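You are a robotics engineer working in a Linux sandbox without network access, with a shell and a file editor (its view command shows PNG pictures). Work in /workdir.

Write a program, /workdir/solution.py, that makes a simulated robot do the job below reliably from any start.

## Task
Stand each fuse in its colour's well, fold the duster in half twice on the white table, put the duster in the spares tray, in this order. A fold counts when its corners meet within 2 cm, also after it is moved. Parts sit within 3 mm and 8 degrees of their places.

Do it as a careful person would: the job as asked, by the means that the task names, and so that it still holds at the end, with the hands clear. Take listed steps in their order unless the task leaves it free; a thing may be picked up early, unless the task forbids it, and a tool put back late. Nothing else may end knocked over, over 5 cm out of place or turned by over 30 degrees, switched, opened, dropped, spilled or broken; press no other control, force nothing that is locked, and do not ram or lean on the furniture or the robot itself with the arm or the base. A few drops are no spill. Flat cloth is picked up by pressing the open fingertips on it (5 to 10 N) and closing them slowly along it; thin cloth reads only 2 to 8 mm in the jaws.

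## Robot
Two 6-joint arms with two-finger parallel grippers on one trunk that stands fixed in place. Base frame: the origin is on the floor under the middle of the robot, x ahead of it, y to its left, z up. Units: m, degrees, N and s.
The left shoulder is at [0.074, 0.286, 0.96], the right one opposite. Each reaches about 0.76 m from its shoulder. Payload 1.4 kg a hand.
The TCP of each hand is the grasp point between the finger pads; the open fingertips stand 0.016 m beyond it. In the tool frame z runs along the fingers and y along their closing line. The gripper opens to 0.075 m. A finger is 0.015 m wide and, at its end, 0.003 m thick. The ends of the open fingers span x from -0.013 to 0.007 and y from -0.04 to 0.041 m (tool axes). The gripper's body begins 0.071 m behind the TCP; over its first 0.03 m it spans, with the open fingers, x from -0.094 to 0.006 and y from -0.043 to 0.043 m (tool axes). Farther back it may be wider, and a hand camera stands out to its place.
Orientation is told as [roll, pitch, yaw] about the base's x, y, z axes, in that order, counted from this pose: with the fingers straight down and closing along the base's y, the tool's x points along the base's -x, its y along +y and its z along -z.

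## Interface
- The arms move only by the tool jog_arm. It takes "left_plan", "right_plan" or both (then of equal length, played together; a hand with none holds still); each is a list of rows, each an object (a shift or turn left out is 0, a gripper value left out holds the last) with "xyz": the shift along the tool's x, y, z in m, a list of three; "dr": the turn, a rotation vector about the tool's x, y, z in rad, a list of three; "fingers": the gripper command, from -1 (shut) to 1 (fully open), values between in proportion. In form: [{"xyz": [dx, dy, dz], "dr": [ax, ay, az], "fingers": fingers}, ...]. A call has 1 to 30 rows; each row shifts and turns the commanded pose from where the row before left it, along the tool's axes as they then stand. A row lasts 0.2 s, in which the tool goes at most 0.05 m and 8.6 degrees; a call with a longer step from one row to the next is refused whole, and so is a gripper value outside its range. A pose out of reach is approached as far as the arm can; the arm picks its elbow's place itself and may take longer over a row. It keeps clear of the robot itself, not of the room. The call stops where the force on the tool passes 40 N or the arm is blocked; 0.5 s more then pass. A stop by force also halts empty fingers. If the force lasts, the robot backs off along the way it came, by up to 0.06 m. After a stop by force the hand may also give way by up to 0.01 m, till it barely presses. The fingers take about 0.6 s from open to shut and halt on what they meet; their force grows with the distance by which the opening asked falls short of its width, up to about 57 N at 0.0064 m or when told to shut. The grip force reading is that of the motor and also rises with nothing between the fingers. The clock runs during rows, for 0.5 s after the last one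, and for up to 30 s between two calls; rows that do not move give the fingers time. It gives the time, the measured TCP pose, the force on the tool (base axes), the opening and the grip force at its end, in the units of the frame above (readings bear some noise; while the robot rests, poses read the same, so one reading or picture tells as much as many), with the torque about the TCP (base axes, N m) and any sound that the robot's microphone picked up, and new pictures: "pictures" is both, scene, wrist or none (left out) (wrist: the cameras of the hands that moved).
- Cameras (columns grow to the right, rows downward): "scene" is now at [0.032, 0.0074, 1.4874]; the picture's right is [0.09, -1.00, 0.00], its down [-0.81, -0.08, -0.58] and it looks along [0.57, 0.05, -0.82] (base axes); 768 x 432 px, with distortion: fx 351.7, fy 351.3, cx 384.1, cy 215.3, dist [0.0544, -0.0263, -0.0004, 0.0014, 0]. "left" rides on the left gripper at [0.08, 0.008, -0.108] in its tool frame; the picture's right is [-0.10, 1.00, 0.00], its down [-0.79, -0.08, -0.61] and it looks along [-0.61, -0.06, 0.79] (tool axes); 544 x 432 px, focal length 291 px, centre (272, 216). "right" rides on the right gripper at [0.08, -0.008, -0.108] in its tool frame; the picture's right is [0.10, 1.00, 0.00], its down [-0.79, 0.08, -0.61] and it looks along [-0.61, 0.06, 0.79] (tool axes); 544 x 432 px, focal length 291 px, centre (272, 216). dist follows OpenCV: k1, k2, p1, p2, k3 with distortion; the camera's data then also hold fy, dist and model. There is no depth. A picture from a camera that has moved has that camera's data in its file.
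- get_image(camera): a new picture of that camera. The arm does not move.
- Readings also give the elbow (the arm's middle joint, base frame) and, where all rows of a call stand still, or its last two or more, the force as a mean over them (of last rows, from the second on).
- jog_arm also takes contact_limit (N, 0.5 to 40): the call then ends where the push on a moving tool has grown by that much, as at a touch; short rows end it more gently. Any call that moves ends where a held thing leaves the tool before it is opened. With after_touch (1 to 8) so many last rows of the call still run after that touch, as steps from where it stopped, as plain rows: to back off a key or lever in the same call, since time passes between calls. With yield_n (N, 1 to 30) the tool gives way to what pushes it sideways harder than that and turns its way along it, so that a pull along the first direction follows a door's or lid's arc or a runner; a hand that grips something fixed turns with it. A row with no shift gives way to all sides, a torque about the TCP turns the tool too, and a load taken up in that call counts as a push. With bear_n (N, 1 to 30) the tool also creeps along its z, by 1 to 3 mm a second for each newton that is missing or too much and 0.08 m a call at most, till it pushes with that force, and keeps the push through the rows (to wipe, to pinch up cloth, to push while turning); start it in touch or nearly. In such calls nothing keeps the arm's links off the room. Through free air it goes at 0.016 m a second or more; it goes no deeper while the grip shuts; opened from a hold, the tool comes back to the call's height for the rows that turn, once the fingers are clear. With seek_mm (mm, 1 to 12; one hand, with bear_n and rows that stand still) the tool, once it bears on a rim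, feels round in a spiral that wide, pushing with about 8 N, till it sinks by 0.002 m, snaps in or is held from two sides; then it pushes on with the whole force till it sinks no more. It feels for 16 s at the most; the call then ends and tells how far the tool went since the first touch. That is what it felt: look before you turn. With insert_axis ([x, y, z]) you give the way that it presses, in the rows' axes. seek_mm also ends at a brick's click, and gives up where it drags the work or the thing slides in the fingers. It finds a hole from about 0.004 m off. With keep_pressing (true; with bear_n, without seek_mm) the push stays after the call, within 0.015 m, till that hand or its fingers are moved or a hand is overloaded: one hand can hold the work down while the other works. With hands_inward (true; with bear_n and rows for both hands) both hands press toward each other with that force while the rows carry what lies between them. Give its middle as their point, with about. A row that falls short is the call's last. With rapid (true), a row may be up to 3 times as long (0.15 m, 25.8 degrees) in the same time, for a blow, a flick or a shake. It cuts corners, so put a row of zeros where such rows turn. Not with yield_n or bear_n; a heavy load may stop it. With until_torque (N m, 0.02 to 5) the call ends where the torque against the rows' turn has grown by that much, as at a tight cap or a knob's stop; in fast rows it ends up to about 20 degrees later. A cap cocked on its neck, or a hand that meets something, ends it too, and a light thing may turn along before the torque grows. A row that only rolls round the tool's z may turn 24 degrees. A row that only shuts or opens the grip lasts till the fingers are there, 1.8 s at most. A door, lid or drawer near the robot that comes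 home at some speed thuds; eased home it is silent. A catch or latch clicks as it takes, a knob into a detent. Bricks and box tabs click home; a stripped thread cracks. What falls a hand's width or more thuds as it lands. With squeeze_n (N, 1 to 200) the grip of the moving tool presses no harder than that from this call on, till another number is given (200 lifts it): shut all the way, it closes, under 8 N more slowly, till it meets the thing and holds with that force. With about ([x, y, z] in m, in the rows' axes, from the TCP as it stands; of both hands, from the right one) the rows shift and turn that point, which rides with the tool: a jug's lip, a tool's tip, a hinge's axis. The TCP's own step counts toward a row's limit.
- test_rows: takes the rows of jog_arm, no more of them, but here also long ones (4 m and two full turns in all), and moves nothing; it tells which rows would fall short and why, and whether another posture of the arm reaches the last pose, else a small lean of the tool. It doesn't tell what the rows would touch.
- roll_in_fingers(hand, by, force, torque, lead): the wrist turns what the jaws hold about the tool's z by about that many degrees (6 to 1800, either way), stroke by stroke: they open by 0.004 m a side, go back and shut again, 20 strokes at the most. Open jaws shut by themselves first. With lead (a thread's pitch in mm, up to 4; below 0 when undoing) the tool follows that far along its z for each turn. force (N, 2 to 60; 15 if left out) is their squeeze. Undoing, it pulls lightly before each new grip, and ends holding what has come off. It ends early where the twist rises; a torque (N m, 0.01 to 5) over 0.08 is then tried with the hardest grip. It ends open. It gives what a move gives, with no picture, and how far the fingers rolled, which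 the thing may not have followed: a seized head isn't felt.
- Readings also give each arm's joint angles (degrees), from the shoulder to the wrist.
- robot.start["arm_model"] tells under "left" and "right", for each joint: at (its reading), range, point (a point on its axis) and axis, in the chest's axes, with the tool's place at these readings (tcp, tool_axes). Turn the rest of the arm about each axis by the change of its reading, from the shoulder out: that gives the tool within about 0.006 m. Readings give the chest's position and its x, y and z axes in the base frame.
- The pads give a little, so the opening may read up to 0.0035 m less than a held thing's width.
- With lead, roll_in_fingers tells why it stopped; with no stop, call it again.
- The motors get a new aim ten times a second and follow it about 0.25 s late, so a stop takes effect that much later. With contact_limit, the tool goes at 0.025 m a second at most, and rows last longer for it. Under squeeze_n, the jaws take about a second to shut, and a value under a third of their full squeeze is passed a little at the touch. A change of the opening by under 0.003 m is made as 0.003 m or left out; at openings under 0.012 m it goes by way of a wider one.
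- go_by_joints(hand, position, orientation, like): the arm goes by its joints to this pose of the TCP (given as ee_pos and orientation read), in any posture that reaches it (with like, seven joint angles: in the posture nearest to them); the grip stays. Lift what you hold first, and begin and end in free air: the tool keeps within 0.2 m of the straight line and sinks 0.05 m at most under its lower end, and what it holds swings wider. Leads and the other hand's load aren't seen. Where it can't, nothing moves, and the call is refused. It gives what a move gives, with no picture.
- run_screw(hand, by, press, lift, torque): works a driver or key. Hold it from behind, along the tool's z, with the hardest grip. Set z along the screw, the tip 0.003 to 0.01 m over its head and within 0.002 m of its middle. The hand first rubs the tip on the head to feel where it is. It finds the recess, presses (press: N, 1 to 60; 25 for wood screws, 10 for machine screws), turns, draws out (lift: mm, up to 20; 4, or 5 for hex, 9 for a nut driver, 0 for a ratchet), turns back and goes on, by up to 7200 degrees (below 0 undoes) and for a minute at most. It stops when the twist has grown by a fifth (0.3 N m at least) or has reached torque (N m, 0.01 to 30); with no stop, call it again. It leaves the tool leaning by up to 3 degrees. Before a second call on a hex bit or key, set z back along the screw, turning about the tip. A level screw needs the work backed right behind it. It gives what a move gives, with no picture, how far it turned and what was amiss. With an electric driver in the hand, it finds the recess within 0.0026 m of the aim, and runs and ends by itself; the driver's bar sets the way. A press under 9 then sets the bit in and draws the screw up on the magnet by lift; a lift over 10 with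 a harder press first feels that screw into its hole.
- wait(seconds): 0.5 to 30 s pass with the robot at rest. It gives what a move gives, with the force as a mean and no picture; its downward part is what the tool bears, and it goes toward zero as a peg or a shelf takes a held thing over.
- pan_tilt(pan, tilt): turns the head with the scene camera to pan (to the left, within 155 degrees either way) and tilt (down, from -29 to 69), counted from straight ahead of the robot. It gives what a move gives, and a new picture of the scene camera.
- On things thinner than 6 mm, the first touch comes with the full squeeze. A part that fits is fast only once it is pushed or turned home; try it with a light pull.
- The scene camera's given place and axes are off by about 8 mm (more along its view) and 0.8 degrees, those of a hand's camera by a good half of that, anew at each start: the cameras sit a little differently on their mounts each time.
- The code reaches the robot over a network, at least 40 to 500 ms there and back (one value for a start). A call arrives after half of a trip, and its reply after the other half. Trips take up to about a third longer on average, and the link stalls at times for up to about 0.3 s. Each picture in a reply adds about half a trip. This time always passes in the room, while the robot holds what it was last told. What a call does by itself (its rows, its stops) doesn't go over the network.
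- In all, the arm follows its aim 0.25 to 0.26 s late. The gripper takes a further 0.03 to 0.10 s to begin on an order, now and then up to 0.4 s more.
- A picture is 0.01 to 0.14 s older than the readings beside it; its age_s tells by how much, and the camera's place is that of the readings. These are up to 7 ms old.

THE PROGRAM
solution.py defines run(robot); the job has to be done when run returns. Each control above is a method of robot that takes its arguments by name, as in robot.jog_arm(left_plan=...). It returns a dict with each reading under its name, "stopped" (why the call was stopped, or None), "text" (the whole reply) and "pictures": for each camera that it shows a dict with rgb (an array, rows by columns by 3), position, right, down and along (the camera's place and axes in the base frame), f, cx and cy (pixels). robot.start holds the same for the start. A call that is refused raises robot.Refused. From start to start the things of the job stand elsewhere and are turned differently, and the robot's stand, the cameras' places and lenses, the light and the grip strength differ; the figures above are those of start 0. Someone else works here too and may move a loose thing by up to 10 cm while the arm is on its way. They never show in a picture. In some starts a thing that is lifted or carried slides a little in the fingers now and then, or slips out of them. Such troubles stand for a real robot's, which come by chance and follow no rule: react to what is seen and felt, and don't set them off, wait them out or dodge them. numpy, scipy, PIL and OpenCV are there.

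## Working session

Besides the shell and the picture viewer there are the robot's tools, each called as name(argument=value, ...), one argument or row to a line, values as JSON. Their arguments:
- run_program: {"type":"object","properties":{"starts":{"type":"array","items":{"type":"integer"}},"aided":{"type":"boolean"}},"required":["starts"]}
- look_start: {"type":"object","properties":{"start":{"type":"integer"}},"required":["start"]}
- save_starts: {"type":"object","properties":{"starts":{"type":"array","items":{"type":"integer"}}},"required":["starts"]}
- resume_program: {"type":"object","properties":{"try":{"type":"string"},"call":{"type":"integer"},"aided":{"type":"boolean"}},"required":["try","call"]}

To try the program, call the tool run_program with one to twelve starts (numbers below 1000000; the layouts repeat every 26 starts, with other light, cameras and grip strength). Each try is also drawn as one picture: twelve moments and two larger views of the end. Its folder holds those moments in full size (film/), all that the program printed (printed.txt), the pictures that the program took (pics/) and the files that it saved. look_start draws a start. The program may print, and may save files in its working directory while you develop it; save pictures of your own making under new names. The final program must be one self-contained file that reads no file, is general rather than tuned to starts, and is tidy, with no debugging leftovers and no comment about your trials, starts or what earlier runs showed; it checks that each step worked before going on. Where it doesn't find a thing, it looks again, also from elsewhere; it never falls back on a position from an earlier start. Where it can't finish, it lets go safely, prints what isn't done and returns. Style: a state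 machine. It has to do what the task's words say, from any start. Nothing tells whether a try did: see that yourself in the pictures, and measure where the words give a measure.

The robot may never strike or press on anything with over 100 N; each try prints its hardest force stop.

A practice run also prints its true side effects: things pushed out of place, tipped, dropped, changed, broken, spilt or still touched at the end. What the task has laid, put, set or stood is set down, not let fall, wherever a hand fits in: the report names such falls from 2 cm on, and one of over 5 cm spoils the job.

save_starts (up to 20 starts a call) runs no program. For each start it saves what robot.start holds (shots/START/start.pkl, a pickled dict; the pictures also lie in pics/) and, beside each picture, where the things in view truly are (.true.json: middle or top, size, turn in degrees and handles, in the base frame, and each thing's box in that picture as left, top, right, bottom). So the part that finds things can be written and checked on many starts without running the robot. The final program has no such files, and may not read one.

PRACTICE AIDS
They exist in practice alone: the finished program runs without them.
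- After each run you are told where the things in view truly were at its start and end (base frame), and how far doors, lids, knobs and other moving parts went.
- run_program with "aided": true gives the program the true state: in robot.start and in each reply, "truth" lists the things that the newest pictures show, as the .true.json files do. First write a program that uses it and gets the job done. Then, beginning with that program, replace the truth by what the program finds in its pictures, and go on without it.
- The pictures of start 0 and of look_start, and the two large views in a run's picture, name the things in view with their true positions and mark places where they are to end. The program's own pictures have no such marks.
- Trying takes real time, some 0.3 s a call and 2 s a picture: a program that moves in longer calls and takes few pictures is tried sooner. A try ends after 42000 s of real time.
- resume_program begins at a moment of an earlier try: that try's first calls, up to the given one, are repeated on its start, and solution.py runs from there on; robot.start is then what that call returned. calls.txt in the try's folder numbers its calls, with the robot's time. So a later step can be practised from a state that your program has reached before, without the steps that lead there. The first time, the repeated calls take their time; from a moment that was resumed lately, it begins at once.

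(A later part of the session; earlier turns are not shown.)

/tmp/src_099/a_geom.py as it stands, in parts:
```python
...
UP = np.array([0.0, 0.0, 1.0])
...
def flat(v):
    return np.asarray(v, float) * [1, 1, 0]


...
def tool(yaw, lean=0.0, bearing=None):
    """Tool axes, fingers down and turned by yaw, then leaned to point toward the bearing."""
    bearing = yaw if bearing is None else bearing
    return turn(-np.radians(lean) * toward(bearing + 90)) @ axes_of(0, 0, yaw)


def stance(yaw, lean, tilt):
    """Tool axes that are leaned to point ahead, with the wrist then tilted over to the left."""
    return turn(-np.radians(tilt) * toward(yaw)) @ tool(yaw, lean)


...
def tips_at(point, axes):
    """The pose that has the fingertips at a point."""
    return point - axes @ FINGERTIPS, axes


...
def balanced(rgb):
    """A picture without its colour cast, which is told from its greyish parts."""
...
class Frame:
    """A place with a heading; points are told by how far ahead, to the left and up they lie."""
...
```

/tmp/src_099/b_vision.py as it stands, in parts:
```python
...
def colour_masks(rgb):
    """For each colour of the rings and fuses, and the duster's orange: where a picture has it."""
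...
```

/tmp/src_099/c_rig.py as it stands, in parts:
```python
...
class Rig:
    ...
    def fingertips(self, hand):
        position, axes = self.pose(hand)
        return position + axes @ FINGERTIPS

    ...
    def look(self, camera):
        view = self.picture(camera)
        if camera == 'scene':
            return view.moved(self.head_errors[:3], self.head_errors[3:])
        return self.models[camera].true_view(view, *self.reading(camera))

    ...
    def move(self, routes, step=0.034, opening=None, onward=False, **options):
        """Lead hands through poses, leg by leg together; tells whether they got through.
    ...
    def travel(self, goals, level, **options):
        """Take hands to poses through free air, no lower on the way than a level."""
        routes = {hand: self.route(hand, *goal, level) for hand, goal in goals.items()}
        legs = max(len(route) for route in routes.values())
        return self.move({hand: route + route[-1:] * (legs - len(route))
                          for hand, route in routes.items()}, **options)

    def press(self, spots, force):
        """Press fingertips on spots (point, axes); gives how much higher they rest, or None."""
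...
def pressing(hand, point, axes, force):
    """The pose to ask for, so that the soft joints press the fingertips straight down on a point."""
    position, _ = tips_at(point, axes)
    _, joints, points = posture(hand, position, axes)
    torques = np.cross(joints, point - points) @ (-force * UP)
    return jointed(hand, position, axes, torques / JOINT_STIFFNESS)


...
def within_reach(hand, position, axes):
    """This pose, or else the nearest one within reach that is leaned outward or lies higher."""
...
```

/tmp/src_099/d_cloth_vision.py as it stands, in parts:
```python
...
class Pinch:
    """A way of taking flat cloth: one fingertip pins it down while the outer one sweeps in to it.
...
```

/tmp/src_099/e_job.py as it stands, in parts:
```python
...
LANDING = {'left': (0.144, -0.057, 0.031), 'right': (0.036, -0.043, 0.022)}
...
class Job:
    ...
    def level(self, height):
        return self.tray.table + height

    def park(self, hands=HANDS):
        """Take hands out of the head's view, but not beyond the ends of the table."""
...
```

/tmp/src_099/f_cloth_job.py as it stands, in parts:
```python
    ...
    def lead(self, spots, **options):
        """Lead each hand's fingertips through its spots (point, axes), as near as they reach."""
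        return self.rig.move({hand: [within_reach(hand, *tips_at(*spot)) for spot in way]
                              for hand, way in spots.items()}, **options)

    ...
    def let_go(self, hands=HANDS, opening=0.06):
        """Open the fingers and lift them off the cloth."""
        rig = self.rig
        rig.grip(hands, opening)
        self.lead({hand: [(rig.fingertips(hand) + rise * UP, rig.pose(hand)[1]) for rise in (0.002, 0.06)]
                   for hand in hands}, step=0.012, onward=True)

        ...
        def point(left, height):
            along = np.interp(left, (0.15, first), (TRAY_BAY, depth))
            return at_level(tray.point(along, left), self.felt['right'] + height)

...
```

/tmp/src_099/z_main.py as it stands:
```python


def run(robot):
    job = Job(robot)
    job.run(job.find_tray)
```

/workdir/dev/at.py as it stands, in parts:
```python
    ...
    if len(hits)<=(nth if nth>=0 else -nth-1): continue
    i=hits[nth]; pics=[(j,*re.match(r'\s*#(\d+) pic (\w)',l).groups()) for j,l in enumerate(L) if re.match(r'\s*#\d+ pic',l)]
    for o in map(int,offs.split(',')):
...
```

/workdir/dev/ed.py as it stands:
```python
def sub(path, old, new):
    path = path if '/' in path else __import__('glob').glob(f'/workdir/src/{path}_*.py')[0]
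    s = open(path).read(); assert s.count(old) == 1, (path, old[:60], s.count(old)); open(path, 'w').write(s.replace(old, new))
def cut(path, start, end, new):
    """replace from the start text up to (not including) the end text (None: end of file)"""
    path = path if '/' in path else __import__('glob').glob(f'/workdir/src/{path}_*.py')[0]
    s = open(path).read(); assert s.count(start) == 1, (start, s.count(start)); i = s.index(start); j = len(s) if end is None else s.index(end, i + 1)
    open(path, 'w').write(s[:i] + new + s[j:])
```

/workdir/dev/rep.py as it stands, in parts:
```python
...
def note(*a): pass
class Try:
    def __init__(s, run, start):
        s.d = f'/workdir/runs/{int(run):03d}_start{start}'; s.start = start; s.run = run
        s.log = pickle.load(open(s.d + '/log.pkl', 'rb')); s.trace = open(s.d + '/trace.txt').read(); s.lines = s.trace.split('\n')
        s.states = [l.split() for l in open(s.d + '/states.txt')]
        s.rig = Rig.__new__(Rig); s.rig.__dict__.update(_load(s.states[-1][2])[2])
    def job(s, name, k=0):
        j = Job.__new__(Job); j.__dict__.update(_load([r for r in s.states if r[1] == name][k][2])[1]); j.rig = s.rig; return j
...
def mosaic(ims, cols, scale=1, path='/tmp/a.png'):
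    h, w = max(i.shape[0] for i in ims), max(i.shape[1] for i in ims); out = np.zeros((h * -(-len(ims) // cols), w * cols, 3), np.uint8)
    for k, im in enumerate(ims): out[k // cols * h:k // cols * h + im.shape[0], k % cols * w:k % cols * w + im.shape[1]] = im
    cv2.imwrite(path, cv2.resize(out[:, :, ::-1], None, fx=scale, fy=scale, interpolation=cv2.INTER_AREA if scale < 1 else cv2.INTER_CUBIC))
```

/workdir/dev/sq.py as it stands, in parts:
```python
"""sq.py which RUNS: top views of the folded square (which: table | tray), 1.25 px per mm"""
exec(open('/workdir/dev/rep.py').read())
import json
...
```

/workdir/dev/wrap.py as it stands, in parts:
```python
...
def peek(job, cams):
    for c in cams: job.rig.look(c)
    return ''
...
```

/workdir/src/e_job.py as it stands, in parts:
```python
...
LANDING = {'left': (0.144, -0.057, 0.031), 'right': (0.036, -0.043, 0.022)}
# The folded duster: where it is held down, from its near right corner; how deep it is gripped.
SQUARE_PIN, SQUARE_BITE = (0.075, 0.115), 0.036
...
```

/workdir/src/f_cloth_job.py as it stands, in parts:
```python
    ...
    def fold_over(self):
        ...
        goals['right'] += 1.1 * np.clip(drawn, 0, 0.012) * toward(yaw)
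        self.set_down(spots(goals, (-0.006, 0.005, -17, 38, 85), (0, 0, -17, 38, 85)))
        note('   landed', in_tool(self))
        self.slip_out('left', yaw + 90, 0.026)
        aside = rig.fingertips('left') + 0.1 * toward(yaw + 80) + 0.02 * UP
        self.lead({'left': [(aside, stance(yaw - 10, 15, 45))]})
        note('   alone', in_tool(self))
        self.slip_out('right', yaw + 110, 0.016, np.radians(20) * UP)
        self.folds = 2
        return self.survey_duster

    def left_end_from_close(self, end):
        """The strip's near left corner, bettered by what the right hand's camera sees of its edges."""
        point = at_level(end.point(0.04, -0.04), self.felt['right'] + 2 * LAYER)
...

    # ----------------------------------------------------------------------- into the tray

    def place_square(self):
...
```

View /tmp/a.png

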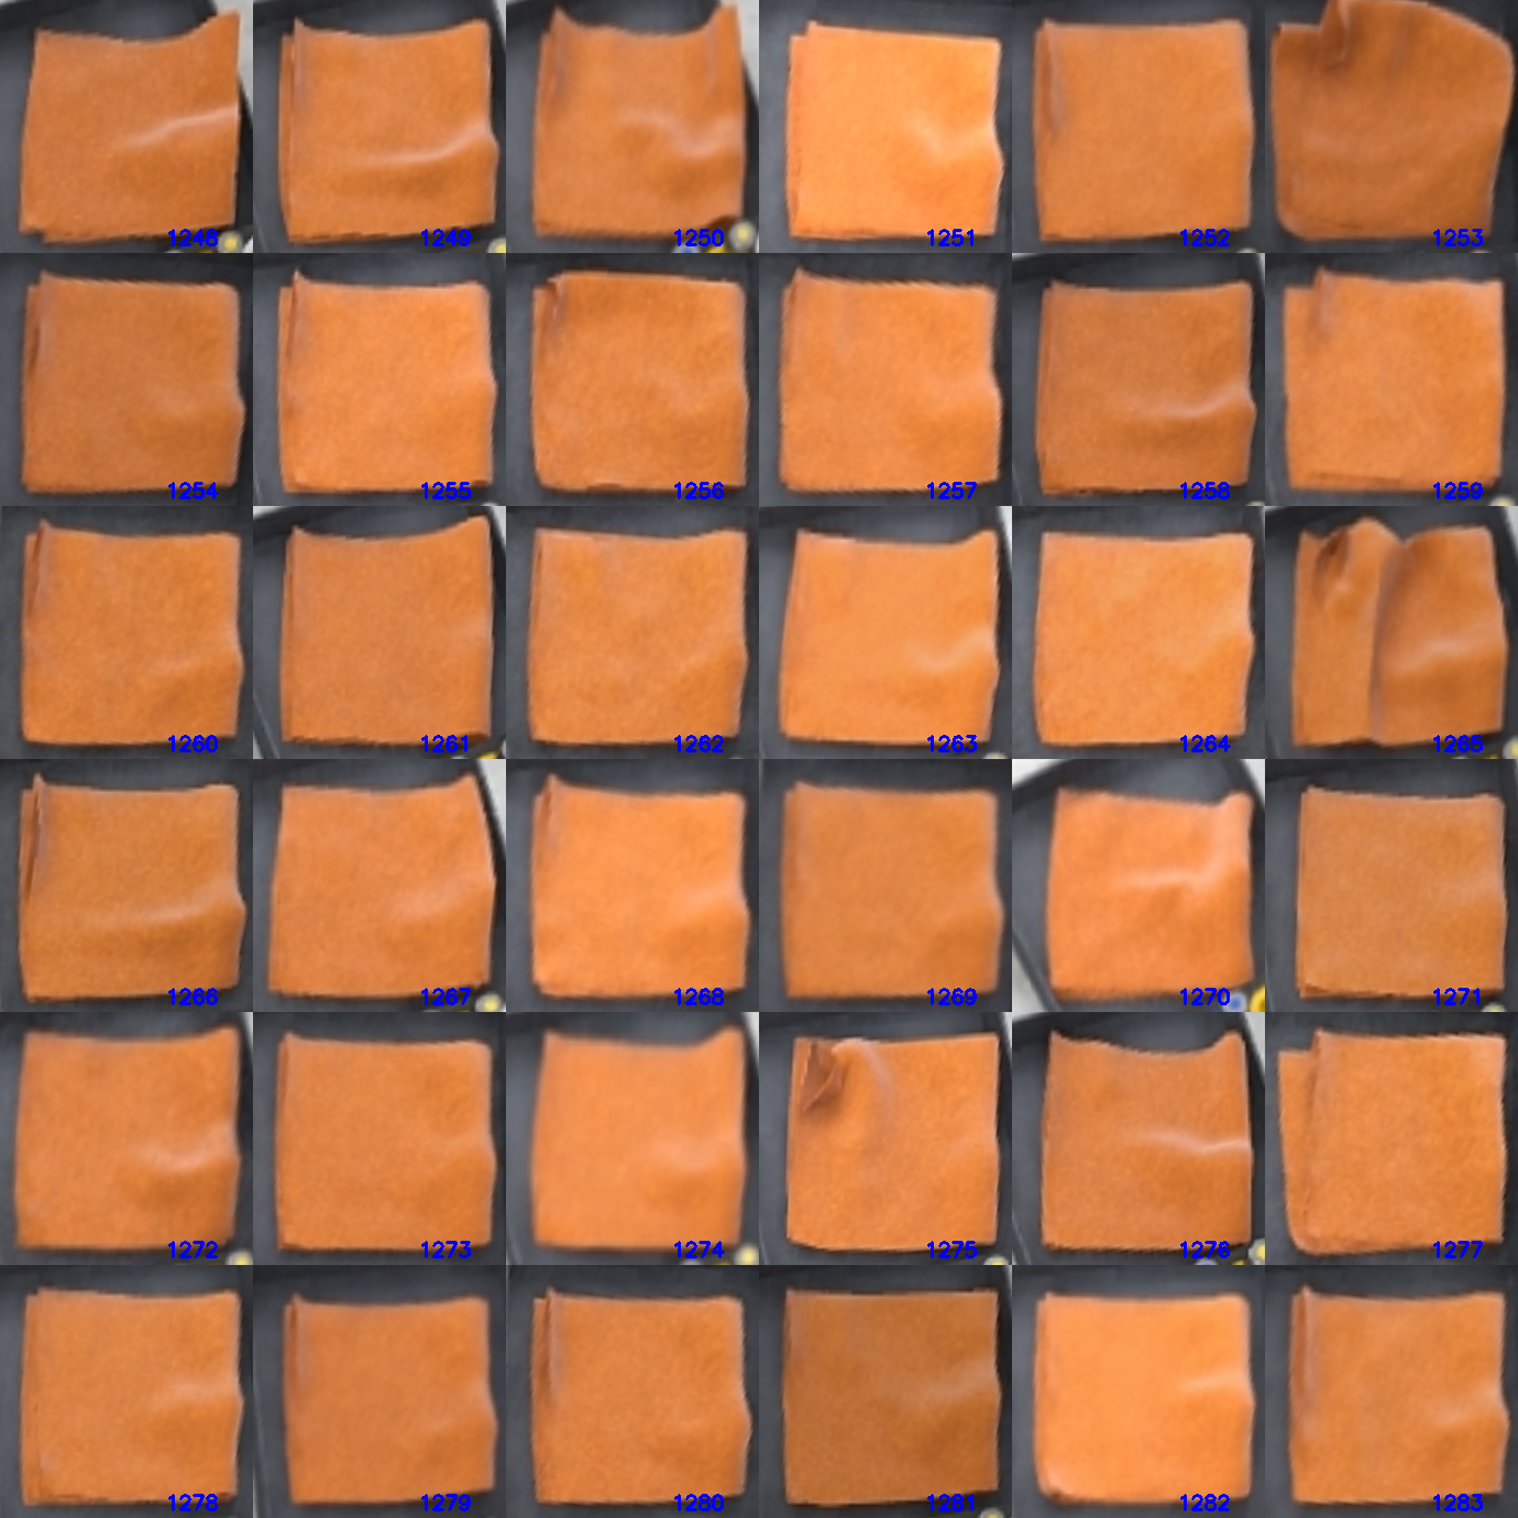

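```bash
cd /workdir && cat src/c_rig.py; grep -n "LAYER" src/a_geom.py; grep -n "^def stance" -A12 src/a_geom.py; grep -n "^def tool" -A6 src/a_geom.py; sed -n '/^def run/,$p' dev/wrap.py
```

```text
# ------------------------------------------------------------------------------------ the robot

class ArmModel:
    """Where a hand and its camera truly are, given what the motors read.

    The errors are the six joints' offsets, and the camera's shift and turn on its mount."""
    SPREAD = np.array([0.012] * 3 + [0.03, 0.03, 0.035] + [0.004] * 3 + [0.006] * 3)
    SAG = np.array([0, 0.018, 0.022, 0.03, 0, 0])     # rad per kg m of load on a joint

    def __init__(self, hand, errors=np.zeros(12)):
        self.hand, self.errors = hand, errors

    def levers(self, position, axes):
        """What each joint's turn does to the tool, and how far each joint sags."""
        _, joints, points = posture(self.hand, position, axes)
        masses = ((0.9, points[2], 2), (0.7, points[3], 3), (0.9, points[4] + 0.06 * axes[:, 2], 6))
        load = sum(mass * (np.cross(place - points, -UP) * joints).sum(1) * (np.arange(6) < after)
                   for mass, place, after in masses)
        return np.cross(joints, position - points), joints, self.SAG * load

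    def correction(self, levers):
        shifts, turns, sag = levers
        return (self.errors[:6] + sag) @ shifts, (self.errors[:6] + sag) @ turns

    def true_pose(self, position, axes):
        shift, rotation = self.correction(self.levers(position, axes))
        return position + shift, turn(rotation) @ axes

    def reading_for(self, position, axes):
        reading = position, axes
        for _ in range(2):
            shift, rotation = self.correction(self.levers(*reading))
            reading = position - shift, turn(-rotation) @ axes
        return reading

    def mounted(self, view, axes):
        return view.moved(axes @ self.errors[6:9], axes @ self.errors[9:])

    def true_view(self, view, position, axes, levers=None):
        levers = self.levers(position, axes) if levers is None else levers
        return self.mounted(view, axes).moved(*self.correction(levers), position)


def calibrate(shots, tips, scene, tray):
    """Fit both arms' errors, the scene camera's and the tray's place to views of the rings.

    shots: (hand, view, TCP as read, axes as read, rings); tips: for each hand, one of its shots
    with the pixels of its open fingertips; scene: (view, rings). Gives the arms' models, the
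    scene camera's errors, the tray, and the misfit that is left in the worst view, in pixels."""
    spread = np.concatenate([ArmModel.SPREAD, ArmModel.SPREAD, [0.008] * 3, [0.012] * 3,
                             [0.1, 0.1, 0.1, 10]])
    levers = [ArmModel(hand).levers(position, axes) for hand, _, position, axes, _ in shots]

    def unpack(x):
        return ({'left': ArmModel('left', x[:12]), 'right': ArmModel('right', x[12:24])}, x[24:30],
                Tray(tray.origin + x[30:33], tray.yaw + x[33], tray.order))

    def misfits(x):
        models, head, placed = unpack(x)
        parts = [ring_misfit(models[hand].true_view(view, position, axes, lever), rings, placed)
                 for (hand, view, position, axes, rings), lever in zip(shots, levers)]
        parts.append(ring_misfit(scene[0].moved(head[:3], head[3:]), scene[1], placed))
        for hand, (view, position, axes, pixels) in tips.items():
            seen = models[hand].mounted(view, axes).project(position + OPEN_APEXES @ axes.T)
            parts.append(np.repeat(seen - pixels, 9))
        return parts

    x = np.zeros(len(spread))
    for scale, rounds in ((100, 4), (1.5, 3)):
        x = robust_fit(lambda x: np.concatenate([*misfits(x), x / spread]), x, spread, scale, rounds)
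    return *unpack(x), max(np.abs(part).mean() for part in misfits(x)[:len(shots)])


class Rig:
    """The robot, moved and read in the calibrated frame.

    Friction holds each joint back from its command by up to its play. The rig keeps count of this
    slack and takes it up wherever a joint has to turn round."""
    PLAY = np.radians([0.2, 0.75, 0.58, 0.6, 0.35, 0.35])

    def __init__(self, robot):
        self.robot, self.reply = robot, robot.start
        self.models = {hand: ArmModel(hand) for hand in HANDS}
        self.head_errors = np.zeros(6)
        self.aim = {hand: (self.reading(hand), np.zeros(6)) for hand in HANDS}

    def reading(self, hand):
        return np.array(self.reply[hand + '_ee_pos']), axes_of(*self.reply[hand + '_orientation'])

    def pose(self, hand):
        return self.models[hand].true_pose(*self.reading(hand))

    def fingertips(self, hand):
        position, axes = self.pose(hand)
        return position + axes @ FINGERTIPS

    def opening(self, hand):
        return self.reply[hand + '_grip_width']

    def picture(self, camera):
        """A new picture, with the camera's place as the robot tells it."""
        reply = self.robot.get_image(camera=camera)
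        self.reply = {**self.reply, **reply}
        return View(reply['pictures'][camera])

    def look(self, camera):
        view = self.picture(camera)
        if camera == 'scene':
            return view.moved(self.head_errors[:3], self.head_errors[3:])
        return self.models[camera].true_view(view, *self.reading(camera))

    def jog(self, plans, **options):
        """Play rows; tells whether all of them ran."""
        for first in range(0, len(next(iter(plans.values()))), 30):
            rows = {hand + '_plan': plan[first:first + 30] for hand, plan in plans.items()}
            self.reply = self.robot.jog_arm(**rows, **options)
            cut = bool(self.reply['stopped']) or 'out of reach' in self.reply['text']
            if cut or 'bear_n' in options:
                self.aim.update({hand: (self.reading(hand), np.zeros(6)) for hand in plans})
            if cut:
                return False
        return True

    def rows(self, hand, poses):
        """The rows that lead a hand through poses (as read), from the first of them on."""
        angles = np.radians([posture(hand, *pose)[0] for pose in poses])
        aim, slack = self.aim[hand]
        slack = np.clip(slack + np.radians(posture(hand, *aim)[0]) - angles[0], -self.PLAY, self.PLAY)
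        rows, sent = [], None
        for pose, change in zip(poses, np.diff(angles, axis=0, prepend=angles[:1])):
            slack = np.clip(slack + np.clip(8 * change, -self.PLAY, self.PLAY), -self.PLAY, self.PLAY)
            command = jointed(hand, *pose, slack)
            if sent:
                rows.append({'xyz': ((command[0] - sent[0]) @ sent[1]).tolist(),
                             'dr': (turn_between(sent[1], command[1]) @ sent[1]).tolist()})
            sent = command
        self.aim[hand] = poses[-1], slack
        return rows

    def move(self, routes, step=0.034, opening=None, onward=False, **options):
        """Lead hands through poses, leg by leg together; tells whether they got through.

        A move starts from where a hand is, which takes out what it missed by; or, onward, from
        where it was last sent, which keeps the pull or push that it has. The jaws take on an
        opening at the start, or one for each leg."""
        paths = {hand: [self.aim[hand][0] if onward else self.reading(hand)] for hand in routes}
        first_rows = [0]
        for leg in zip(*routes.values()):
            ways = {}
            for hand, pose in zip(routes, leg):
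                start, goal = paths[hand][-1], self.models[hand].reading_for(*pose)
                ways[hand] = start, goal[0] - start[0], turn_between(start[1], goal[1])
            count = 1 + int(max(max(np.linalg.norm(shift) / step, np.linalg.norm(rotation) / 0.11)
                                for _, shift, rotation in ways.values()))
            first_rows.append(first_rows[-1] + count)
            for hand, (start, shift, rotation) in ways.items():
                paths[hand] += [(start[0] + share * shift, turn(share * rotation) @ start[1])
                                for share in np.arange(1, count + 1) / count]
        plans = {hand: self.rows(hand, path) for hand, path in paths.items()}
        if opening is not None:
            for plan in plans.values():
                for row, width in zip(first_rows, np.atleast_1d(opening)):
                    plan[row]['fingers'] = fingers(width)
        return self.jog(plans, **options)

    def shift(self, hand, by, **options):
        position, axes = self.pose(hand)
        return self.move({hand: [(position + by, axes)]}, **options)

    def arrive(self, goals, within=0.002, passes=3):
        """Lower hands onto poses; tells whether they are now that near.

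        Every joint comes from the side that it would go on from, so that a hand stays true
        further down. A hand that misses comes again, with the miss taken off."""
        for again in range(passes):
            routes = {}
            for hand, goal in goals.items():
                if again:
                    self.aim[hand] = self.reading(hand), self.aim[hand][1]
                shifts, turns, _ = self.models[hand].levers(*goal)
                rates = np.linalg.solve(np.hstack([shifts, turns]).T, [*-UP, 0, 0, 0])
                routes[hand] = [jointed(hand, *goal, np.where(rates < -0.1, 2, -2) * self.PLAY), goal]
            if not self.move(routes, step=0.006):
                return False
            misses = {hand: self.pose(hand)[0] - goal[0] for hand, goal in goals.items()}
            note('   arrive', {hand: 1e3 * miss for hand, miss in misses.items()},
                 [np.degrees(turn_between(self.pose(h)[1], goals[h][1])).round(1) for h in goals])
            goals = {hand: goal for hand, goal in goals.items()
                     if np.linalg.norm(misses[hand] * [1, 1, 0.4]) > within
                     or np.linalg.norm(turn_between(self.pose(hand)[1], goal[1])) > 0.02}
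            if not goals:
                return True
        return False

    def route(self, hand, position, axes, level):
        """Poses that lead up to a level, across, and down to a pose, all within reach."""
        start, first = self.pose(hand)
        rotation = turn_between(first, axes)
        count = 1 + int(max(gap(start, position) / 0.06, np.linalg.norm(rotation) / 0.3))
        way = []
        for share in np.linspace(0, 1, count + 1):
            point = start + share * (position - start)
            way.append(within_reach(hand, at_level(point, max(point[2], level)),
                                    turn(share * rotation) @ first))
        if start[2] > level - 0.01:
            way.pop(0)
        if position[2] >= level:
            way.pop()
        return way + [(position, axes)]

    def travel(self, goals, level, **options):
        """Take hands to poses through free air, no lower on the way than a level."""
        routes = {hand: self.route(hand, *goal, level) for hand, goal in goals.items()}
        legs = max(len(route) for route in routes.values())
        return self.move({hand: route + route[-1:] * (legs - len(route))
                          for hand, route in routes.items()}, **options)

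    def press(self, spots, force):
        """Press fingertips on spots (point, axes); gives how much higher they rest, or None."""
        above = {hand: tips_at(point + 0.016 * UP, axes) for hand, (point, axes) in spots.items()}
        self.move({hand: [pose] for hand, pose in above.items()}, step=0.02)
        self.arrive(above, passes=2)
        if any(np.linalg.norm((self.pose(hand)[0] - above[hand][0]) * [1, 1, 0.5]) > 0.01
               for hand in spots):
            return None
        rises = dict.fromkeys(spots, 0.0)
        for _ in range(3):
            self.move({hand: [pressing(hand, point + rises[hand] * UP, axes, force)]
                       for hand, (point, axes) in spots.items()}, step=0.006, onward=True)
            before, rises = rises, {hand: self.fingertips(hand)[2] - spots[hand][0][2] for hand in spots}
            note('   pressed', {h: (np.round(1e3 * (self.fingertips(h) - spots[h][0]), 1),
                                    self.reply[h + '_wrist_force'][2]) for h in spots})
            if all(abs(rises[hand] - before[hand]) < 0.003 for hand in spots):
                break
        return rises

    def grip(self, hands, opening, **options):
        self.jog({hand: [{'fingers': fingers(opening)}] for hand in hands}, **options)


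def jointed(hand, position, axes, changes):
    """A pose after small changes (rad) of the joints."""
    _, joints, points = posture(hand, position, axes)
    return position + changes @ np.cross(joints, position - points), turn(changes @ joints) @ axes


def pressing(hand, point, axes, force):
    """The pose to ask for, so that the soft joints press the fingertips straight down on a point."""
    position, _ = tips_at(point, axes)
    _, joints, points = posture(hand, position, axes)
    torques = np.cross(joints, point - points) @ (-force * UP)
    return jointed(hand, position, axes, torques / JOINT_STIFFNESS)


def fingers(opening):
    return float(np.clip(2 * opening / FULL_OPENING - 1, -1, 1))


def within_reach(hand, position, axes):
    """This pose, or else the nearest one within reach that is leaned outward or lies higher."""
    side = np.cross(unit(flat(position - ARM_BASE[hand])), UP)
    options = sorted(itertools.product(range(0, 61, 4), (0, 0.02, 0.04, 0.06, 0.08)),
                     key=lambda option: option[0] + 300 * option[1])
    for lean, rise in options:
        pose = position + rise * UP, turn(np.radians(lean) * side) @ axes
        if reachable(hand, *pose, elbow=30):
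            return pose
    return position, axes


def viewpoint(hand, target, axes, distance, lowest, slant=17):
    """A pose, near these axes, whose camera sees a target at a slant (degrees) to the fingers."""
    sight = CAMERA_IN_TOOL + distance * toward(90 + slant)[[0, 2, 1]]
    side = np.cross(unit(flat(target - ARM_BASE[hand])), UP)
    for lean in sorted(range(-12, 70, 3), key=abs):
        leaned = turn(np.radians(lean) * side) @ axes
        position = target - leaned @ sight
        position[2] = max(position[2], lowest)
        if reachable(hand, position, leaned):
            return position, leaned
    return None


41:DUSTER_SIDE, LAYER, PRESSED_LAYER = 0.37, 0.002, 0.00075
99:def stance(yaw, lean, tilt):
100-    """Tool axes that are leaned to point ahead, with the wrist then tilted over to the left."""
101-    return turn(-np.radians(tilt) * toward(yaw)) @ tool(yaw, lean)
102-
103-
104-def sidelong(bearing, slope, roll):
105-    """Tool axes that point along a bearing, down a slope. Rolled by 90, they close upright."""
106-    axes = tool(bearing, 90 - slope)
107-    return turn(-np.radians(roll) * axes[:, 2]) @ axes
108-
109-
110-def tips_at(point, axes):
111-    """The pose that has the fingertips at a point."""
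93:def tool(yaw, lean=0.0, bearing=None):
94-    """Tool axes, fingers down and turned by yaw, then leaned to point toward the bearing."""
95-    bearing = yaw if bearing is None else bearing
96-    return turn(-np.radians(lean) * toward(bearing + 90)) @ axes_of(0, 0, yaw)
97-
98-
99-def stance(yaw, lean, tilt):
def run(robot):
    call, blob = RESUME[min(RESUME, key=lambda t: abs(t - robot.start['clock']))] if RESUME else (0, '')
    spy = Spy(robot, call); job = spy.job = Job(spy); state = 'find_tray'
    if 'TABLE' in globals():
        import os, re
        m = re.search(r'start(\d+)', os.getcwd()); v = TABLE[int(m[1]) // 26 % len(TABLE) if m else int(os.environ.get('V', 0))]; globals().update(v); note('variant', v)
    if RESUME:
        state, saved, rig = _load(blob)
        job.__dict__.update(saved); job.rig.__dict__.update(rig)
    state = START_STATE or state
    def traced(f):
        def g():
            note(f"#{spy.n} t={job.rig.reply['clock']:.0f} {f.__name__}")
            with open('states.txt', 'a') as out: out.write(f'{spy.n} {f.__name__} ' + _dump((f.__name__, {k: v for k, v in job.__dict__.items() if k != 'rig' and not callable(v)}, {k: v for k, v in job.rig.__dict__.items() if k not in ('robot', 'reply')})) + f" {job.rig.reply['clock']}\n")
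            if f.__name__ == STOP_STATE: return None
            nxt = f()
            return nxt and traced(nxt)
        return g
    try: job.run(traced(getattr(job, state)))
    except Exception as e: note(traceback.format_exc()); print('CRASH', repr(e)[:200])
    finally: pickle.dump(spy.log, open('log.pkl', 'wb'))
import io
class _P(pickle.Pickler):
    def persistent_id(s, o):
        return o.__name__ if isinstance(o, type) and globals().get(o.__name__) is o and o.__module__ == Job.__module__ else None
    def reducer_override(s, o):
        return NotImplemented
class _U(pickle.Unpickler):
    def persistent_load(s, name): return globals()[name]
def _dump(x):
    b = io.BytesIO(); _P(b, 2).dump(x); return base64.b64encode(zlib.compress(b.getvalue())).decode()
def _load(text): return _U(io.BytesIO(zlib.decompress(base64.b64decode(text)))).load()
```

```bash
cd /workdir && cat > /tmp/e.py <<'EOF'
from ed import *
sub('f', """        self.folds = 2
        return self.survey_duster

""", """        self.folds = 2
        self.duster = Frame(Frame(goals['left'], yaw).point(*-np.array(LANDING['left'])), yaw)
        return self.smooth_corner

""")
sub('f', """    # ----------------------------------------------------------------------- into the tray
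""", """    def smooth_corner(self):
        \"\"\"Stroke the far corner of the upper half over, which the pinch has curled, and press it flat.\"\"\"
        rig, end = self.rig, self.duster
        self.park(['right'])
        way = [end.point(*spot) for spot in STROKE]
        axes = stance(end.yaw - 10, Pinch('left', way[0], end.yaw, 0).lean, TILT)
        note('   before', end.origin, end.yaw, show(self))
        rig.travel({'left': tips_at(way[0] + 0.04 * UP, axes)}, self.level(0.07), opening=0)
        rises = rig.press({'left': (way[0], axes)}, 1)
        if rises is not None:
            way = [point + rises['left'] * UP for point in way]
            self.lead({'left': [(point, axes) for point in way[1:-1]]}, step=0.008, onward=True)
            note('   stroked', np.round(1e3 * (rig.fingertips('left') - way[-2])), peek(self, ['left']))
            rig.move({'left': [pressing('left', way[-1], axes, 4)]}, step=0.004, onward=True)
            note('   patted', np.round(1e3 * (rig.fingertips('left') - way[-1])), peek(self, ['left']))
        self.let_go(['left'], 0)
        note('   after', show(self))
        return self.survey_duster

    # ----------------------------------------------------------------------- into the tray
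""")
sub('e', """# The folded duster: where""", """STROKE = ((0.165, -0.07, 0.003), (0.165, -0.07, 0.014), (0.165, -0.016, 0.011), (0.165, -0.014, 0.003))
TILT = 35
# The folded duster: where""")
EOF
PYTHONPATH=dev python /tmp/e.py
cat >> dev/wrap.py <<'EOF'

def show(job):
    """Close view of the far left corner from the far left side, and one from the head."""
    rig, end = job.rig, job.duster
    rig.travel({'left': within_reach('left', *tips_at(end.point(0.07, 0.0, 0.06), tool(end.yaw)))}, job.level(0.07), opening=0)
    rig.look('left')
    return ''
EOF
cat > dev/sm.py <<'EOF'
"""sm.py RUN_startK…: the pictures from smooth_corner on"""
exec(open('/workdir/dev/rep.py').read())
ims=[]
for a in sys.argv[1:]:
    for d in sorted(glob.glob(f'/workdir/runs/{a}*')):
        L=open(d+'/trace.txt').read().split('\n'); i=[i for i,l in enumerate(L) if l.endswith('smooth_corner')]
        if not i: continue
        P=[m for l in L[i[-1]:] for m in [re.match(r'\s*#(\d+) pic (\w)',l)] if m][:5]; row=[]
        for m in P:
            im=cv2.imread(f'{d}/p{int(m[1]):03d}{m[2]}.png')[:,:,::-1].copy()
            if m[2]=='s':
                k=colour_masks(balanced(im))['orange']&(im[...,0].astype(int)-im[...,2]>70); Lb,_=ndimage.label(k); y,x=ndimage.center_of_mass(Lb==1+np.argmax(np.bincount(Lb[Lb>0])[1:]))
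                im=cv2.resize(cv2.getRectSubPix(im,(100,100),(x,y)),None,fx=3,fy=3,interpolation=cv2.INTER_CUBIC)
            else: im=im[:300,122:422].copy()
            cv2.putText(im,d[14:17]+' '+d[-4:],(3,290),0,0.6,(0,0,255),2); row.append(im)
        ims+=row+[np.zeros((300,300,3),np.uint8)]*(5-len(row))
mosaic(ims,5,1 if len(ims)<=20 else .7)
EOF
python dev/build.py resume=099_start1263:fold_over,099_start1260:fold_over,083_start1259:fold_over stop=place_square
```

```text
resume runs/099_start1263 call 247 fold_over
resume runs/099_start1260 call 198 fold_over
resume runs/083_start1259 call 214 fold_over
2083 lines
```

resume_program(
  try="099_start1263",
  call=247,
  aided=true,
)

```text
start 1263: the program ran to its end; ended at 476 s after 36 calls; force stops 0; side effects: none; picture: runs/101_start1263/film.png
truly, at the start (base frame, m): green spare fuse middle [0.32, -0.288, 0.769], turned -56.0 degrees; red spare fuse middle [0.3, -0.082, 0.769], turned -102.0 degrees; blue spare fuse middle [0.361, -0.422, 0.769], turned -104.0 degrees; yellow spare fuse middle [0.318, -0.231, 0.769], turned -62.0 degrees; white spare fuse middle [0.347, -0.367, 0.769], turned -88.0 degrees; duster middle [0.415, 0.23, 0.762], its own corners [[0.344, 0.307, 0.741], [0.344, 0.177, 0.768], [0.411, 0.127, 0.741], [0.504, 0.363, 0.741]], 29% lying open; white table top [0.503, 0.034, 0.74], turned -75.0 degrees; spares tray top [0.578, -0.256, 0.744], turned -75.0 degrees; spares tray middle [0.548, -0.264, 0.755], turned -75.0 degrees
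truly, at the end (base frame, m): green spare fuse middle [0.398, -0.199, 0.773], turned -56.0 degrees; red spare fuse middle [0.411, -0.249, 0.773], turned -102.0 degrees; blue spare fuse middle [0.425, -0.298, 0.773], turned -104.0 degrees; yellow spare fuse middle [0.438, -0.347, 0.773], turned -62.0 degrees; white spare fuse middle [0.452, -0.397, 0.773], turned -88.0 degrees; duster middle [0.515, 0.049, 0.744], its own corners [[0.413, 0.115, 0.744], [0.411, 0.1, 0.744], [0.409, 0.106, 0.746], [0.409, 0.108, 0.741]], 26% lying open; white table top [0.503, 0.034, 0.74], turned -75.0 degrees; spares tray top [0.578, -0.256, 0.744], turned -75.0 degrees; spares tray middle [0.548, -0.264, 0.755], turned -75.0 degrees
Not done: put the duster in the tray
```

resume_program(
  try="099_start1260",
  call=198,
  aided=true,
)

```text
start 1260: the program ran to its end; ended at 390 s after 35 calls; force stops 0; side effects: none; picture: runs/102_start1260/film.png
truly, at the start (base frame, m): green spare fuse middle [0.278, -0.248, 0.769], turned -93.0 degrees; red spare fuse middle [0.289, -0.133, 0.769], turned -97.0 degrees; blue spare fuse middle [0.327, -0.425, 0.769], turned -71.0 degrees; yellow spare fuse middle [0.294, -0.201, 0.769], turned -89.0 degrees; white spare fuse middle [0.289, -0.311, 0.769], turned -88.0 degrees; duster middle [0.431, 0.251, 0.762], its own corners [[0.367, 0.334, 0.741], [0.355, 0.205, 0.768], [0.417, 0.148, 0.741], [0.533, 0.374, 0.741]], 29% lying open; white table top [0.499, 0.047, 0.74], turned -80.0 degrees; spares tray top [0.545, -0.249, 0.744], turned -80.0 degrees; spares tray middle [0.514, -0.254, 0.755], turned -80.0 degrees
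truly, at the end (base frame, m): green spare fuse middle [0.372, -0.175, 0.773], turned -133.0 degrees; red spare fuse middle [0.38, -0.226, 0.773], turned -127.0 degrees; blue spare fuse middle [0.388, -0.275, 0.773], turned -71.0 degrees; yellow spare fuse middle [0.398, -0.326, 0.773], turned -108.0 degrees; white spare fuse middle [0.406, -0.377, 0.773], turned -118.0 degrees; duster middle [0.522, 0.054, 0.744], its own corners [[0.412, 0.111, 0.742], [0.417, 0.106, 0.745], [0.411, 0.106, 0.746], [0.416, 0.109, 0.741]], 26% lying open; white table top [0.499, 0.047, 0.74], turned -80.0 degrees; spares tray top [0.545, -0.249, 0.744], turned -80.0 degrees; spares tray middle [0.514, -0.254, 0.755], turned -80.0 degrees
Not done: put the duster in the tray
```

resume_program(
  try="083_start1259",
  call=214,
  aided=true,
)

```text
start 1259: the program ran to its end; ended at 454 s after 36 calls; force stops 0; side effects: none; picture: runs/103_start1259/film.png
truly, at the start (base frame, m): green spare fuse middle [0.34, -0.308, 0.769], turned -90.0 degrees; red spare fuse middle [0.375, -0.114, 0.769], turned -90.0 degrees; blue spare fuse middle [0.396, -0.472, 0.769], turned -76.0 degrees; yellow spare fuse middle [0.33, -0.229, 0.769], turned -88.0 degrees; white spare fuse middle [0.348, -0.383, 0.769], turned -77.0 degrees; duster middle [0.446, 0.207, 0.762], its own corners [[0.376, 0.285, 0.741], [0.373, 0.155, 0.768], [0.44, 0.104, 0.741], [0.538, 0.338, 0.741]], 29% lying open; white table top [0.529, 0.009, 0.74], turned -76.0 degrees; spares tray top [0.597, -0.283, 0.744], turned -76.0 degrees; spares tray middle [0.567, -0.291, 0.755], turned -76.0 degrees
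truly, at the end (base frame, m): green spare fuse middle [0.419, -0.222, 0.773], turned -90.0 degrees; red spare fuse middle [0.431, -0.271, 0.773], turned -89.0 degrees; blue spare fuse middle [0.443, -0.322, 0.773], turned -77.0 degrees; yellow spare fuse middle [0.456, -0.37, 0.773], turned -88.0 degrees; white spare fuse middle [0.468, -0.42, 0.773], turned -77.0 degrees; duster middle [0.5, 0.077, 0.744], its own corners [[0.38, 0.123, 0.742], [0.389, 0.118, 0.744], [0.389, 0.104, 0.747], [0.384, 0.118, 0.741]], 27% lying open; white table top [0.529, 0.009, 0.74], turned -76.0 degrees; spares tray top [0.597, -0.283, 0.744], turned -76.0 degrees; spares tray middle [0.567, -0.291, 0.755], turned -76.0 degrees
Not done: put the duster in the tray
```

```bash
cd /workdir; for d in runs/10[123]*; do echo $d; sed -n '/smooth_corner/,$p' $d/trace.txt | grep -v "#.* jog\|arrive\|pic " | cut -c1-170; done; python dev/sm.py 101 102 103
```

```text
runs/101_start1263
#266 t=447 smooth_corner
   before [0.393 0.1042 0.7317] 15.85 
TRUTH [[414 111 4] [411 96 4] [410 102 6] [409 104 1]] top 28 | 0-3 [7 5 3] 1-2 [-1 -6 -2] 2-3 [0 -2 5] spread 15
   pressed {left: ([3.1 1 1.3], 1.8)}
TRUTH [[410 111 4] [408 96 4] [406 102 6] [406 104 1]] top 24 | 0-3 [6 6 3] 1-2 [0 -6 -2] 2-3 [-1 -2 5] spread 15
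   stroked [0 -2 -3] 
TRUTH [[411 113 4] [409 98 4] [407 104 6] [407 106 1]] top 24 | 0-3 [6 6 3] 1-2 [0 -6 -2] 2-3 [-1 -2 5] spread 15
   patted [2 -0 0] 
TRUTH [[413 115 4] [411 100 4] [409 106 6] [409 108 1]] top 24 | 0-3 [6 6 3] 1-2 [0 -6 -2] 2-3 [-1 -2 5] spread 15
   after 
#281 t=472 survey_duster
survey [0.451 -0.0578 0.7358] 15.87 size 0.1875 0.1895 1.019
   in tray ([73.9296 263.096], [219.594 404.517])
#283 t=476 place_square
runs/102_start1260
#216 t=360 smooth_corner
   before [0.3973 0.1083 0.7377] 13.16 
TRUTH [[415 109 2] [420 102 5] [414 103 6] [418 106 1]] top 33 | 0-3 [-2 4 1] 1-2 [6 -3 -1] 2-3 [-5 -2 5] spread 9
   pressed {left: ([0.4 0.7 1.9], 2.4)}
TRUTH [[410 108 2] [416 104 5] [409 103 6] [414 106 1]] top 22 | 0-3 [-3 3 1] 1-2 [7 -1 -1] 2-3 [-6 -2 5] spread 8
   stroked [-2 -0 -4] 
TRUTH [[411 110 2] [416 105 4] [410 104 6] [414 107 1]] top 21 | 0-3 [-2 4 1] 1-2 [6 -1 -2] 2-3 [-5 -2 5] spread 7
   patted [-1 -0 -1] 
TRUTH [[412 111 2] [417 106 5] [411 106 6] [416 109 1]] top 22 | 0-3 [-3 3 1] 1-2 [6 -2 -1] 2-3 [-6 -2 5] spread 8
   after 
#231 t=386 survey_duster
survey [0.4598 -0.0625 0.7473] 17.16 size 0.1906 0.189 1.021
   in tray ([73.1842 285.506], [201.416 404.158])
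#233 t=390 place_square
runs/103_start1259
#233 t=423 smooth_corner
   before [0.3841 0.1131 0.7369] 16.28 
TRUTH [[386 125 2] [394 118 4] [395 104 8] [390 120 1]] top 26 | 0-3 [-3 6 1] 1-2 [3 14 -4] 2-3 [1 -17 7] spread 24
   pressed {left: ([0.2 -0.8 -0.5], 3.2)}
TRUTH [[379 122 2] [389 118 4] [389 103 7] [384 118 1]] top 20 | 0-3 [-4 5 1] 1-2 [4 14 -3] 2-3 [1 -16 6] spread 22
   stroked [-1 -3 -4] 
TRUTH [[379 122 2] [388 118 4] [389 103 7] [384 118 1]] top 19 | 0-3 [-4 5 1] 1-2 [3 15 -3] 2-3 [1 -16 6] spread 22
   patted [-1 -4 0] 
TRUTH [[380 123 2] [389 118 4] [389 104 7] [384 118 1]] top 21 | 0-3 [-3 6 1] 1-2 [4 14 -3] 2-3 [1 -15 6] spread 22
   after 
#248 t=450 survey_duster
survey [0.4593 -0.0567 0.7393] 25.14 size 0.1882 0.1905 1.018
   in tray ([31.3163 250.098], [267.726 484.199])
#250 t=454 place_square
```

View /tmp/a.png

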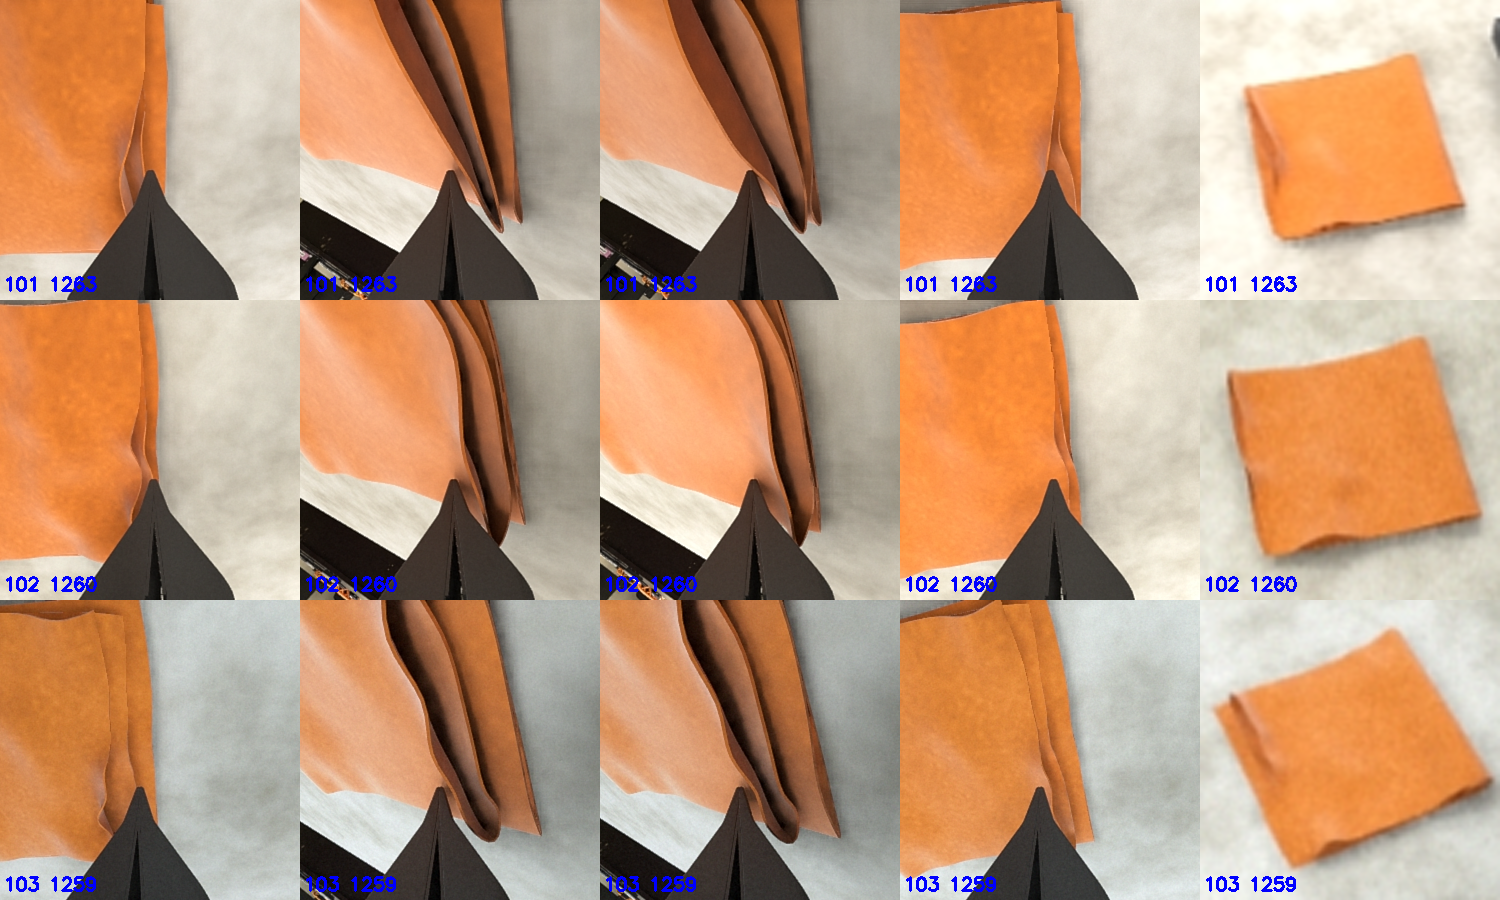

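```bash
cd /workdir && sed -i 's/^STROKE = .*/STROKE = ((0.168, -0.07, 0.003), (0.168, -0.07, 0.014), (0.168, -0.002, 0.011), (0.168, 0.0, 0.003))/' src/e_job.py && python dev/build.py resume=099_start1263:fold_over,099_start1260:fold_over,083_start1259:fold_over stop=place_square
```

```text
resume runs/099_start1263 call 247 fold_over
resume runs/099_start1260 call 198 fold_over
resume runs/083_start1259 call 214 fold_over
2083 lines
```

resume_program(
  try="099_start1263",
  call=247,
  aided=true,
)

```text
start 1263: the program ran to its end; ended at 474 s after 35 calls; force stops 0; side effects: none; picture: runs/104_start1263/film.png
truly, at the start (base frame, m): green spare fuse middle [0.32, -0.288, 0.769], turned -56.0 degrees; red spare fuse middle [0.3, -0.082, 0.769], turned -102.0 degrees; blue spare fuse middle [0.361, -0.422, 0.769], turned -104.0 degrees; yellow spare fuse middle [0.318, -0.231, 0.769], turned -62.0 degrees; white spare fuse middle [0.347, -0.367, 0.769], turned -88.0 degrees; duster middle [0.415, 0.23, 0.762], its own corners [[0.344, 0.307, 0.741], [0.344, 0.177, 0.768], [0.411, 0.127, 0.741], [0.504, 0.363, 0.741]], 29% lying open; white table top [0.503, 0.034, 0.74], turned -75.0 degrees; spares tray top [0.578, -0.256, 0.744], turned -75.0 degrees; spares tray middle [0.548, -0.264, 0.755], turned -75.0 degrees
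truly, at the end (base frame, m): green spare fuse middle [0.398, -0.199, 0.773], turned -56.0 degrees; red spare fuse middle [0.411, -0.249, 0.773], turned -102.0 degrees; blue spare fuse middle [0.425, -0.298, 0.773], turned -104.0 degrees; yellow spare fuse middle [0.438, -0.347, 0.773], turned -62.0 degrees; white spare fuse middle [0.452, -0.397, 0.773], turned -88.0 degrees; duster middle [0.519, 0.064, 0.744], its own corners [[0.404, 0.107, 0.744], [0.405, 0.097, 0.744], [0.402, 0.098, 0.751], [0.402, 0.1, 0.741]], 27% lying open; white table top [0.503, 0.034, 0.74], turned -75.0 degrees; spares tray top [0.578, -0.256, 0.744], turned -75.0 degrees; spares tray middle [0.548, -0.264, 0.755], turned -75.0 degrees
Not done: put the duster in the tray
```

resume_program(
  try="099_start1260",
  call=198,
  aided=true,
)

```text
start 1260: the program ran to its end; ended at 392 s after 36 calls; force stops 0; side effects: none; picture: runs/105_start1260/film.png
truly, at the start (base frame, m): green spare fuse middle [0.278, -0.248, 0.769], turned -93.0 degrees; red spare fuse middle [0.289, -0.133, 0.769], turned -97.0 degrees; blue spare fuse middle [0.327, -0.425, 0.769], turned -71.0 degrees; yellow spare fuse middle [0.294, -0.201, 0.769], turned -89.0 degrees; white spare fuse middle [0.289, -0.311, 0.769], turned -88.0 degrees; duster middle [0.431, 0.251, 0.762], its own corners [[0.367, 0.334, 0.741], [0.355, 0.205, 0.768], [0.417, 0.148, 0.741], [0.533, 0.374, 0.741]], 29% lying open; white table top [0.499, 0.047, 0.74], turned -80.0 degrees; spares tray top [0.545, -0.249, 0.744], turned -80.0 degrees; spares tray middle [0.514, -0.254, 0.755], turned -80.0 degrees
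truly, at the end (base frame, m): green spare fuse middle [0.372, -0.175, 0.773], turned -133.0 degrees; red spare fuse middle [0.38, -0.226, 0.773], turned -127.0 degrees; blue spare fuse middle [0.388, -0.275, 0.773], turned -71.0 degrees; yellow spare fuse middle [0.398, -0.326, 0.773], turned -108.0 degrees; white spare fuse middle [0.406, -0.377, 0.773], turned -118.0 degrees; duster middle [0.523, 0.061, 0.744], its own corners [[0.41, 0.11, 0.742], [0.415, 0.105, 0.745], [0.409, 0.105, 0.746], [0.414, 0.108, 0.741]], 27% lying open; white table top [0.499, 0.047, 0.74], turned -80.0 degrees; spares tray top [0.545, -0.249, 0.744], turned -80.0 degrees; spares tray middle [0.514, -0.254, 0.755], turned -80.0 degrees
Not done: put the duster in the tray
```

resume_program(
  try="083_start1259",
  call=214,
  aided=true,
)

```text
start 1259: the program ran to its end; ended at 454 s after 36 calls; force stops 0; side effects: none; picture: runs/106_start1259/film.png
truly, at the start (base frame, m): green spare fuse middle [0.34, -0.308, 0.769], turned -90.0 degrees; red spare fuse middle [0.375, -0.114, 0.769], turned -90.0 degrees; blue spare fuse middle [0.396, -0.472, 0.769], turned -76.0 degrees; yellow spare fuse middle [0.33, -0.229, 0.769], turned -88.0 degrees; white spare fuse middle [0.348, -0.383, 0.769], turned -77.0 degrees; duster middle [0.446, 0.207, 0.762], its own corners [[0.376, 0.285, 0.741], [0.373, 0.155, 0.768], [0.44, 0.104, 0.741], [0.538, 0.338, 0.741]], 29% lying open; white table top [0.529, 0.009, 0.74], turned -76.0 degrees; spares tray top [0.597, -0.283, 0.744], turned -76.0 degrees; spares tray middle [0.567, -0.291, 0.755], turned -76.0 degrees
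truly, at the end (base frame, m): green spare fuse middle [0.419, -0.222, 0.773], turned -90.0 degrees; red spare fuse middle [0.431, -0.271, 0.773], turned -89.0 degrees; blue spare fuse middle [0.443, -0.322, 0.773], turned -77.0 degrees; yellow spare fuse middle [0.456, -0.37, 0.773], turned -88.0 degrees; white spare fuse middle [0.468, -0.42, 0.773], turned -77.0 degrees; duster middle [0.502, 0.072, 0.744], its own corners [[0.381, 0.114, 0.742], [0.39, 0.111, 0.744], [0.389, 0.096, 0.746], [0.385, 0.11, 0.741]], 27% lying open; white table top [0.529, 0.009, 0.74], turned -76.0 degrees; spares tray top [0.597, -0.283, 0.744], turned -76.0 degrees; spares tray middle [0.567, -0.291, 0.755], turned -76.0 degrees
Not done: put the duster in the tray
```

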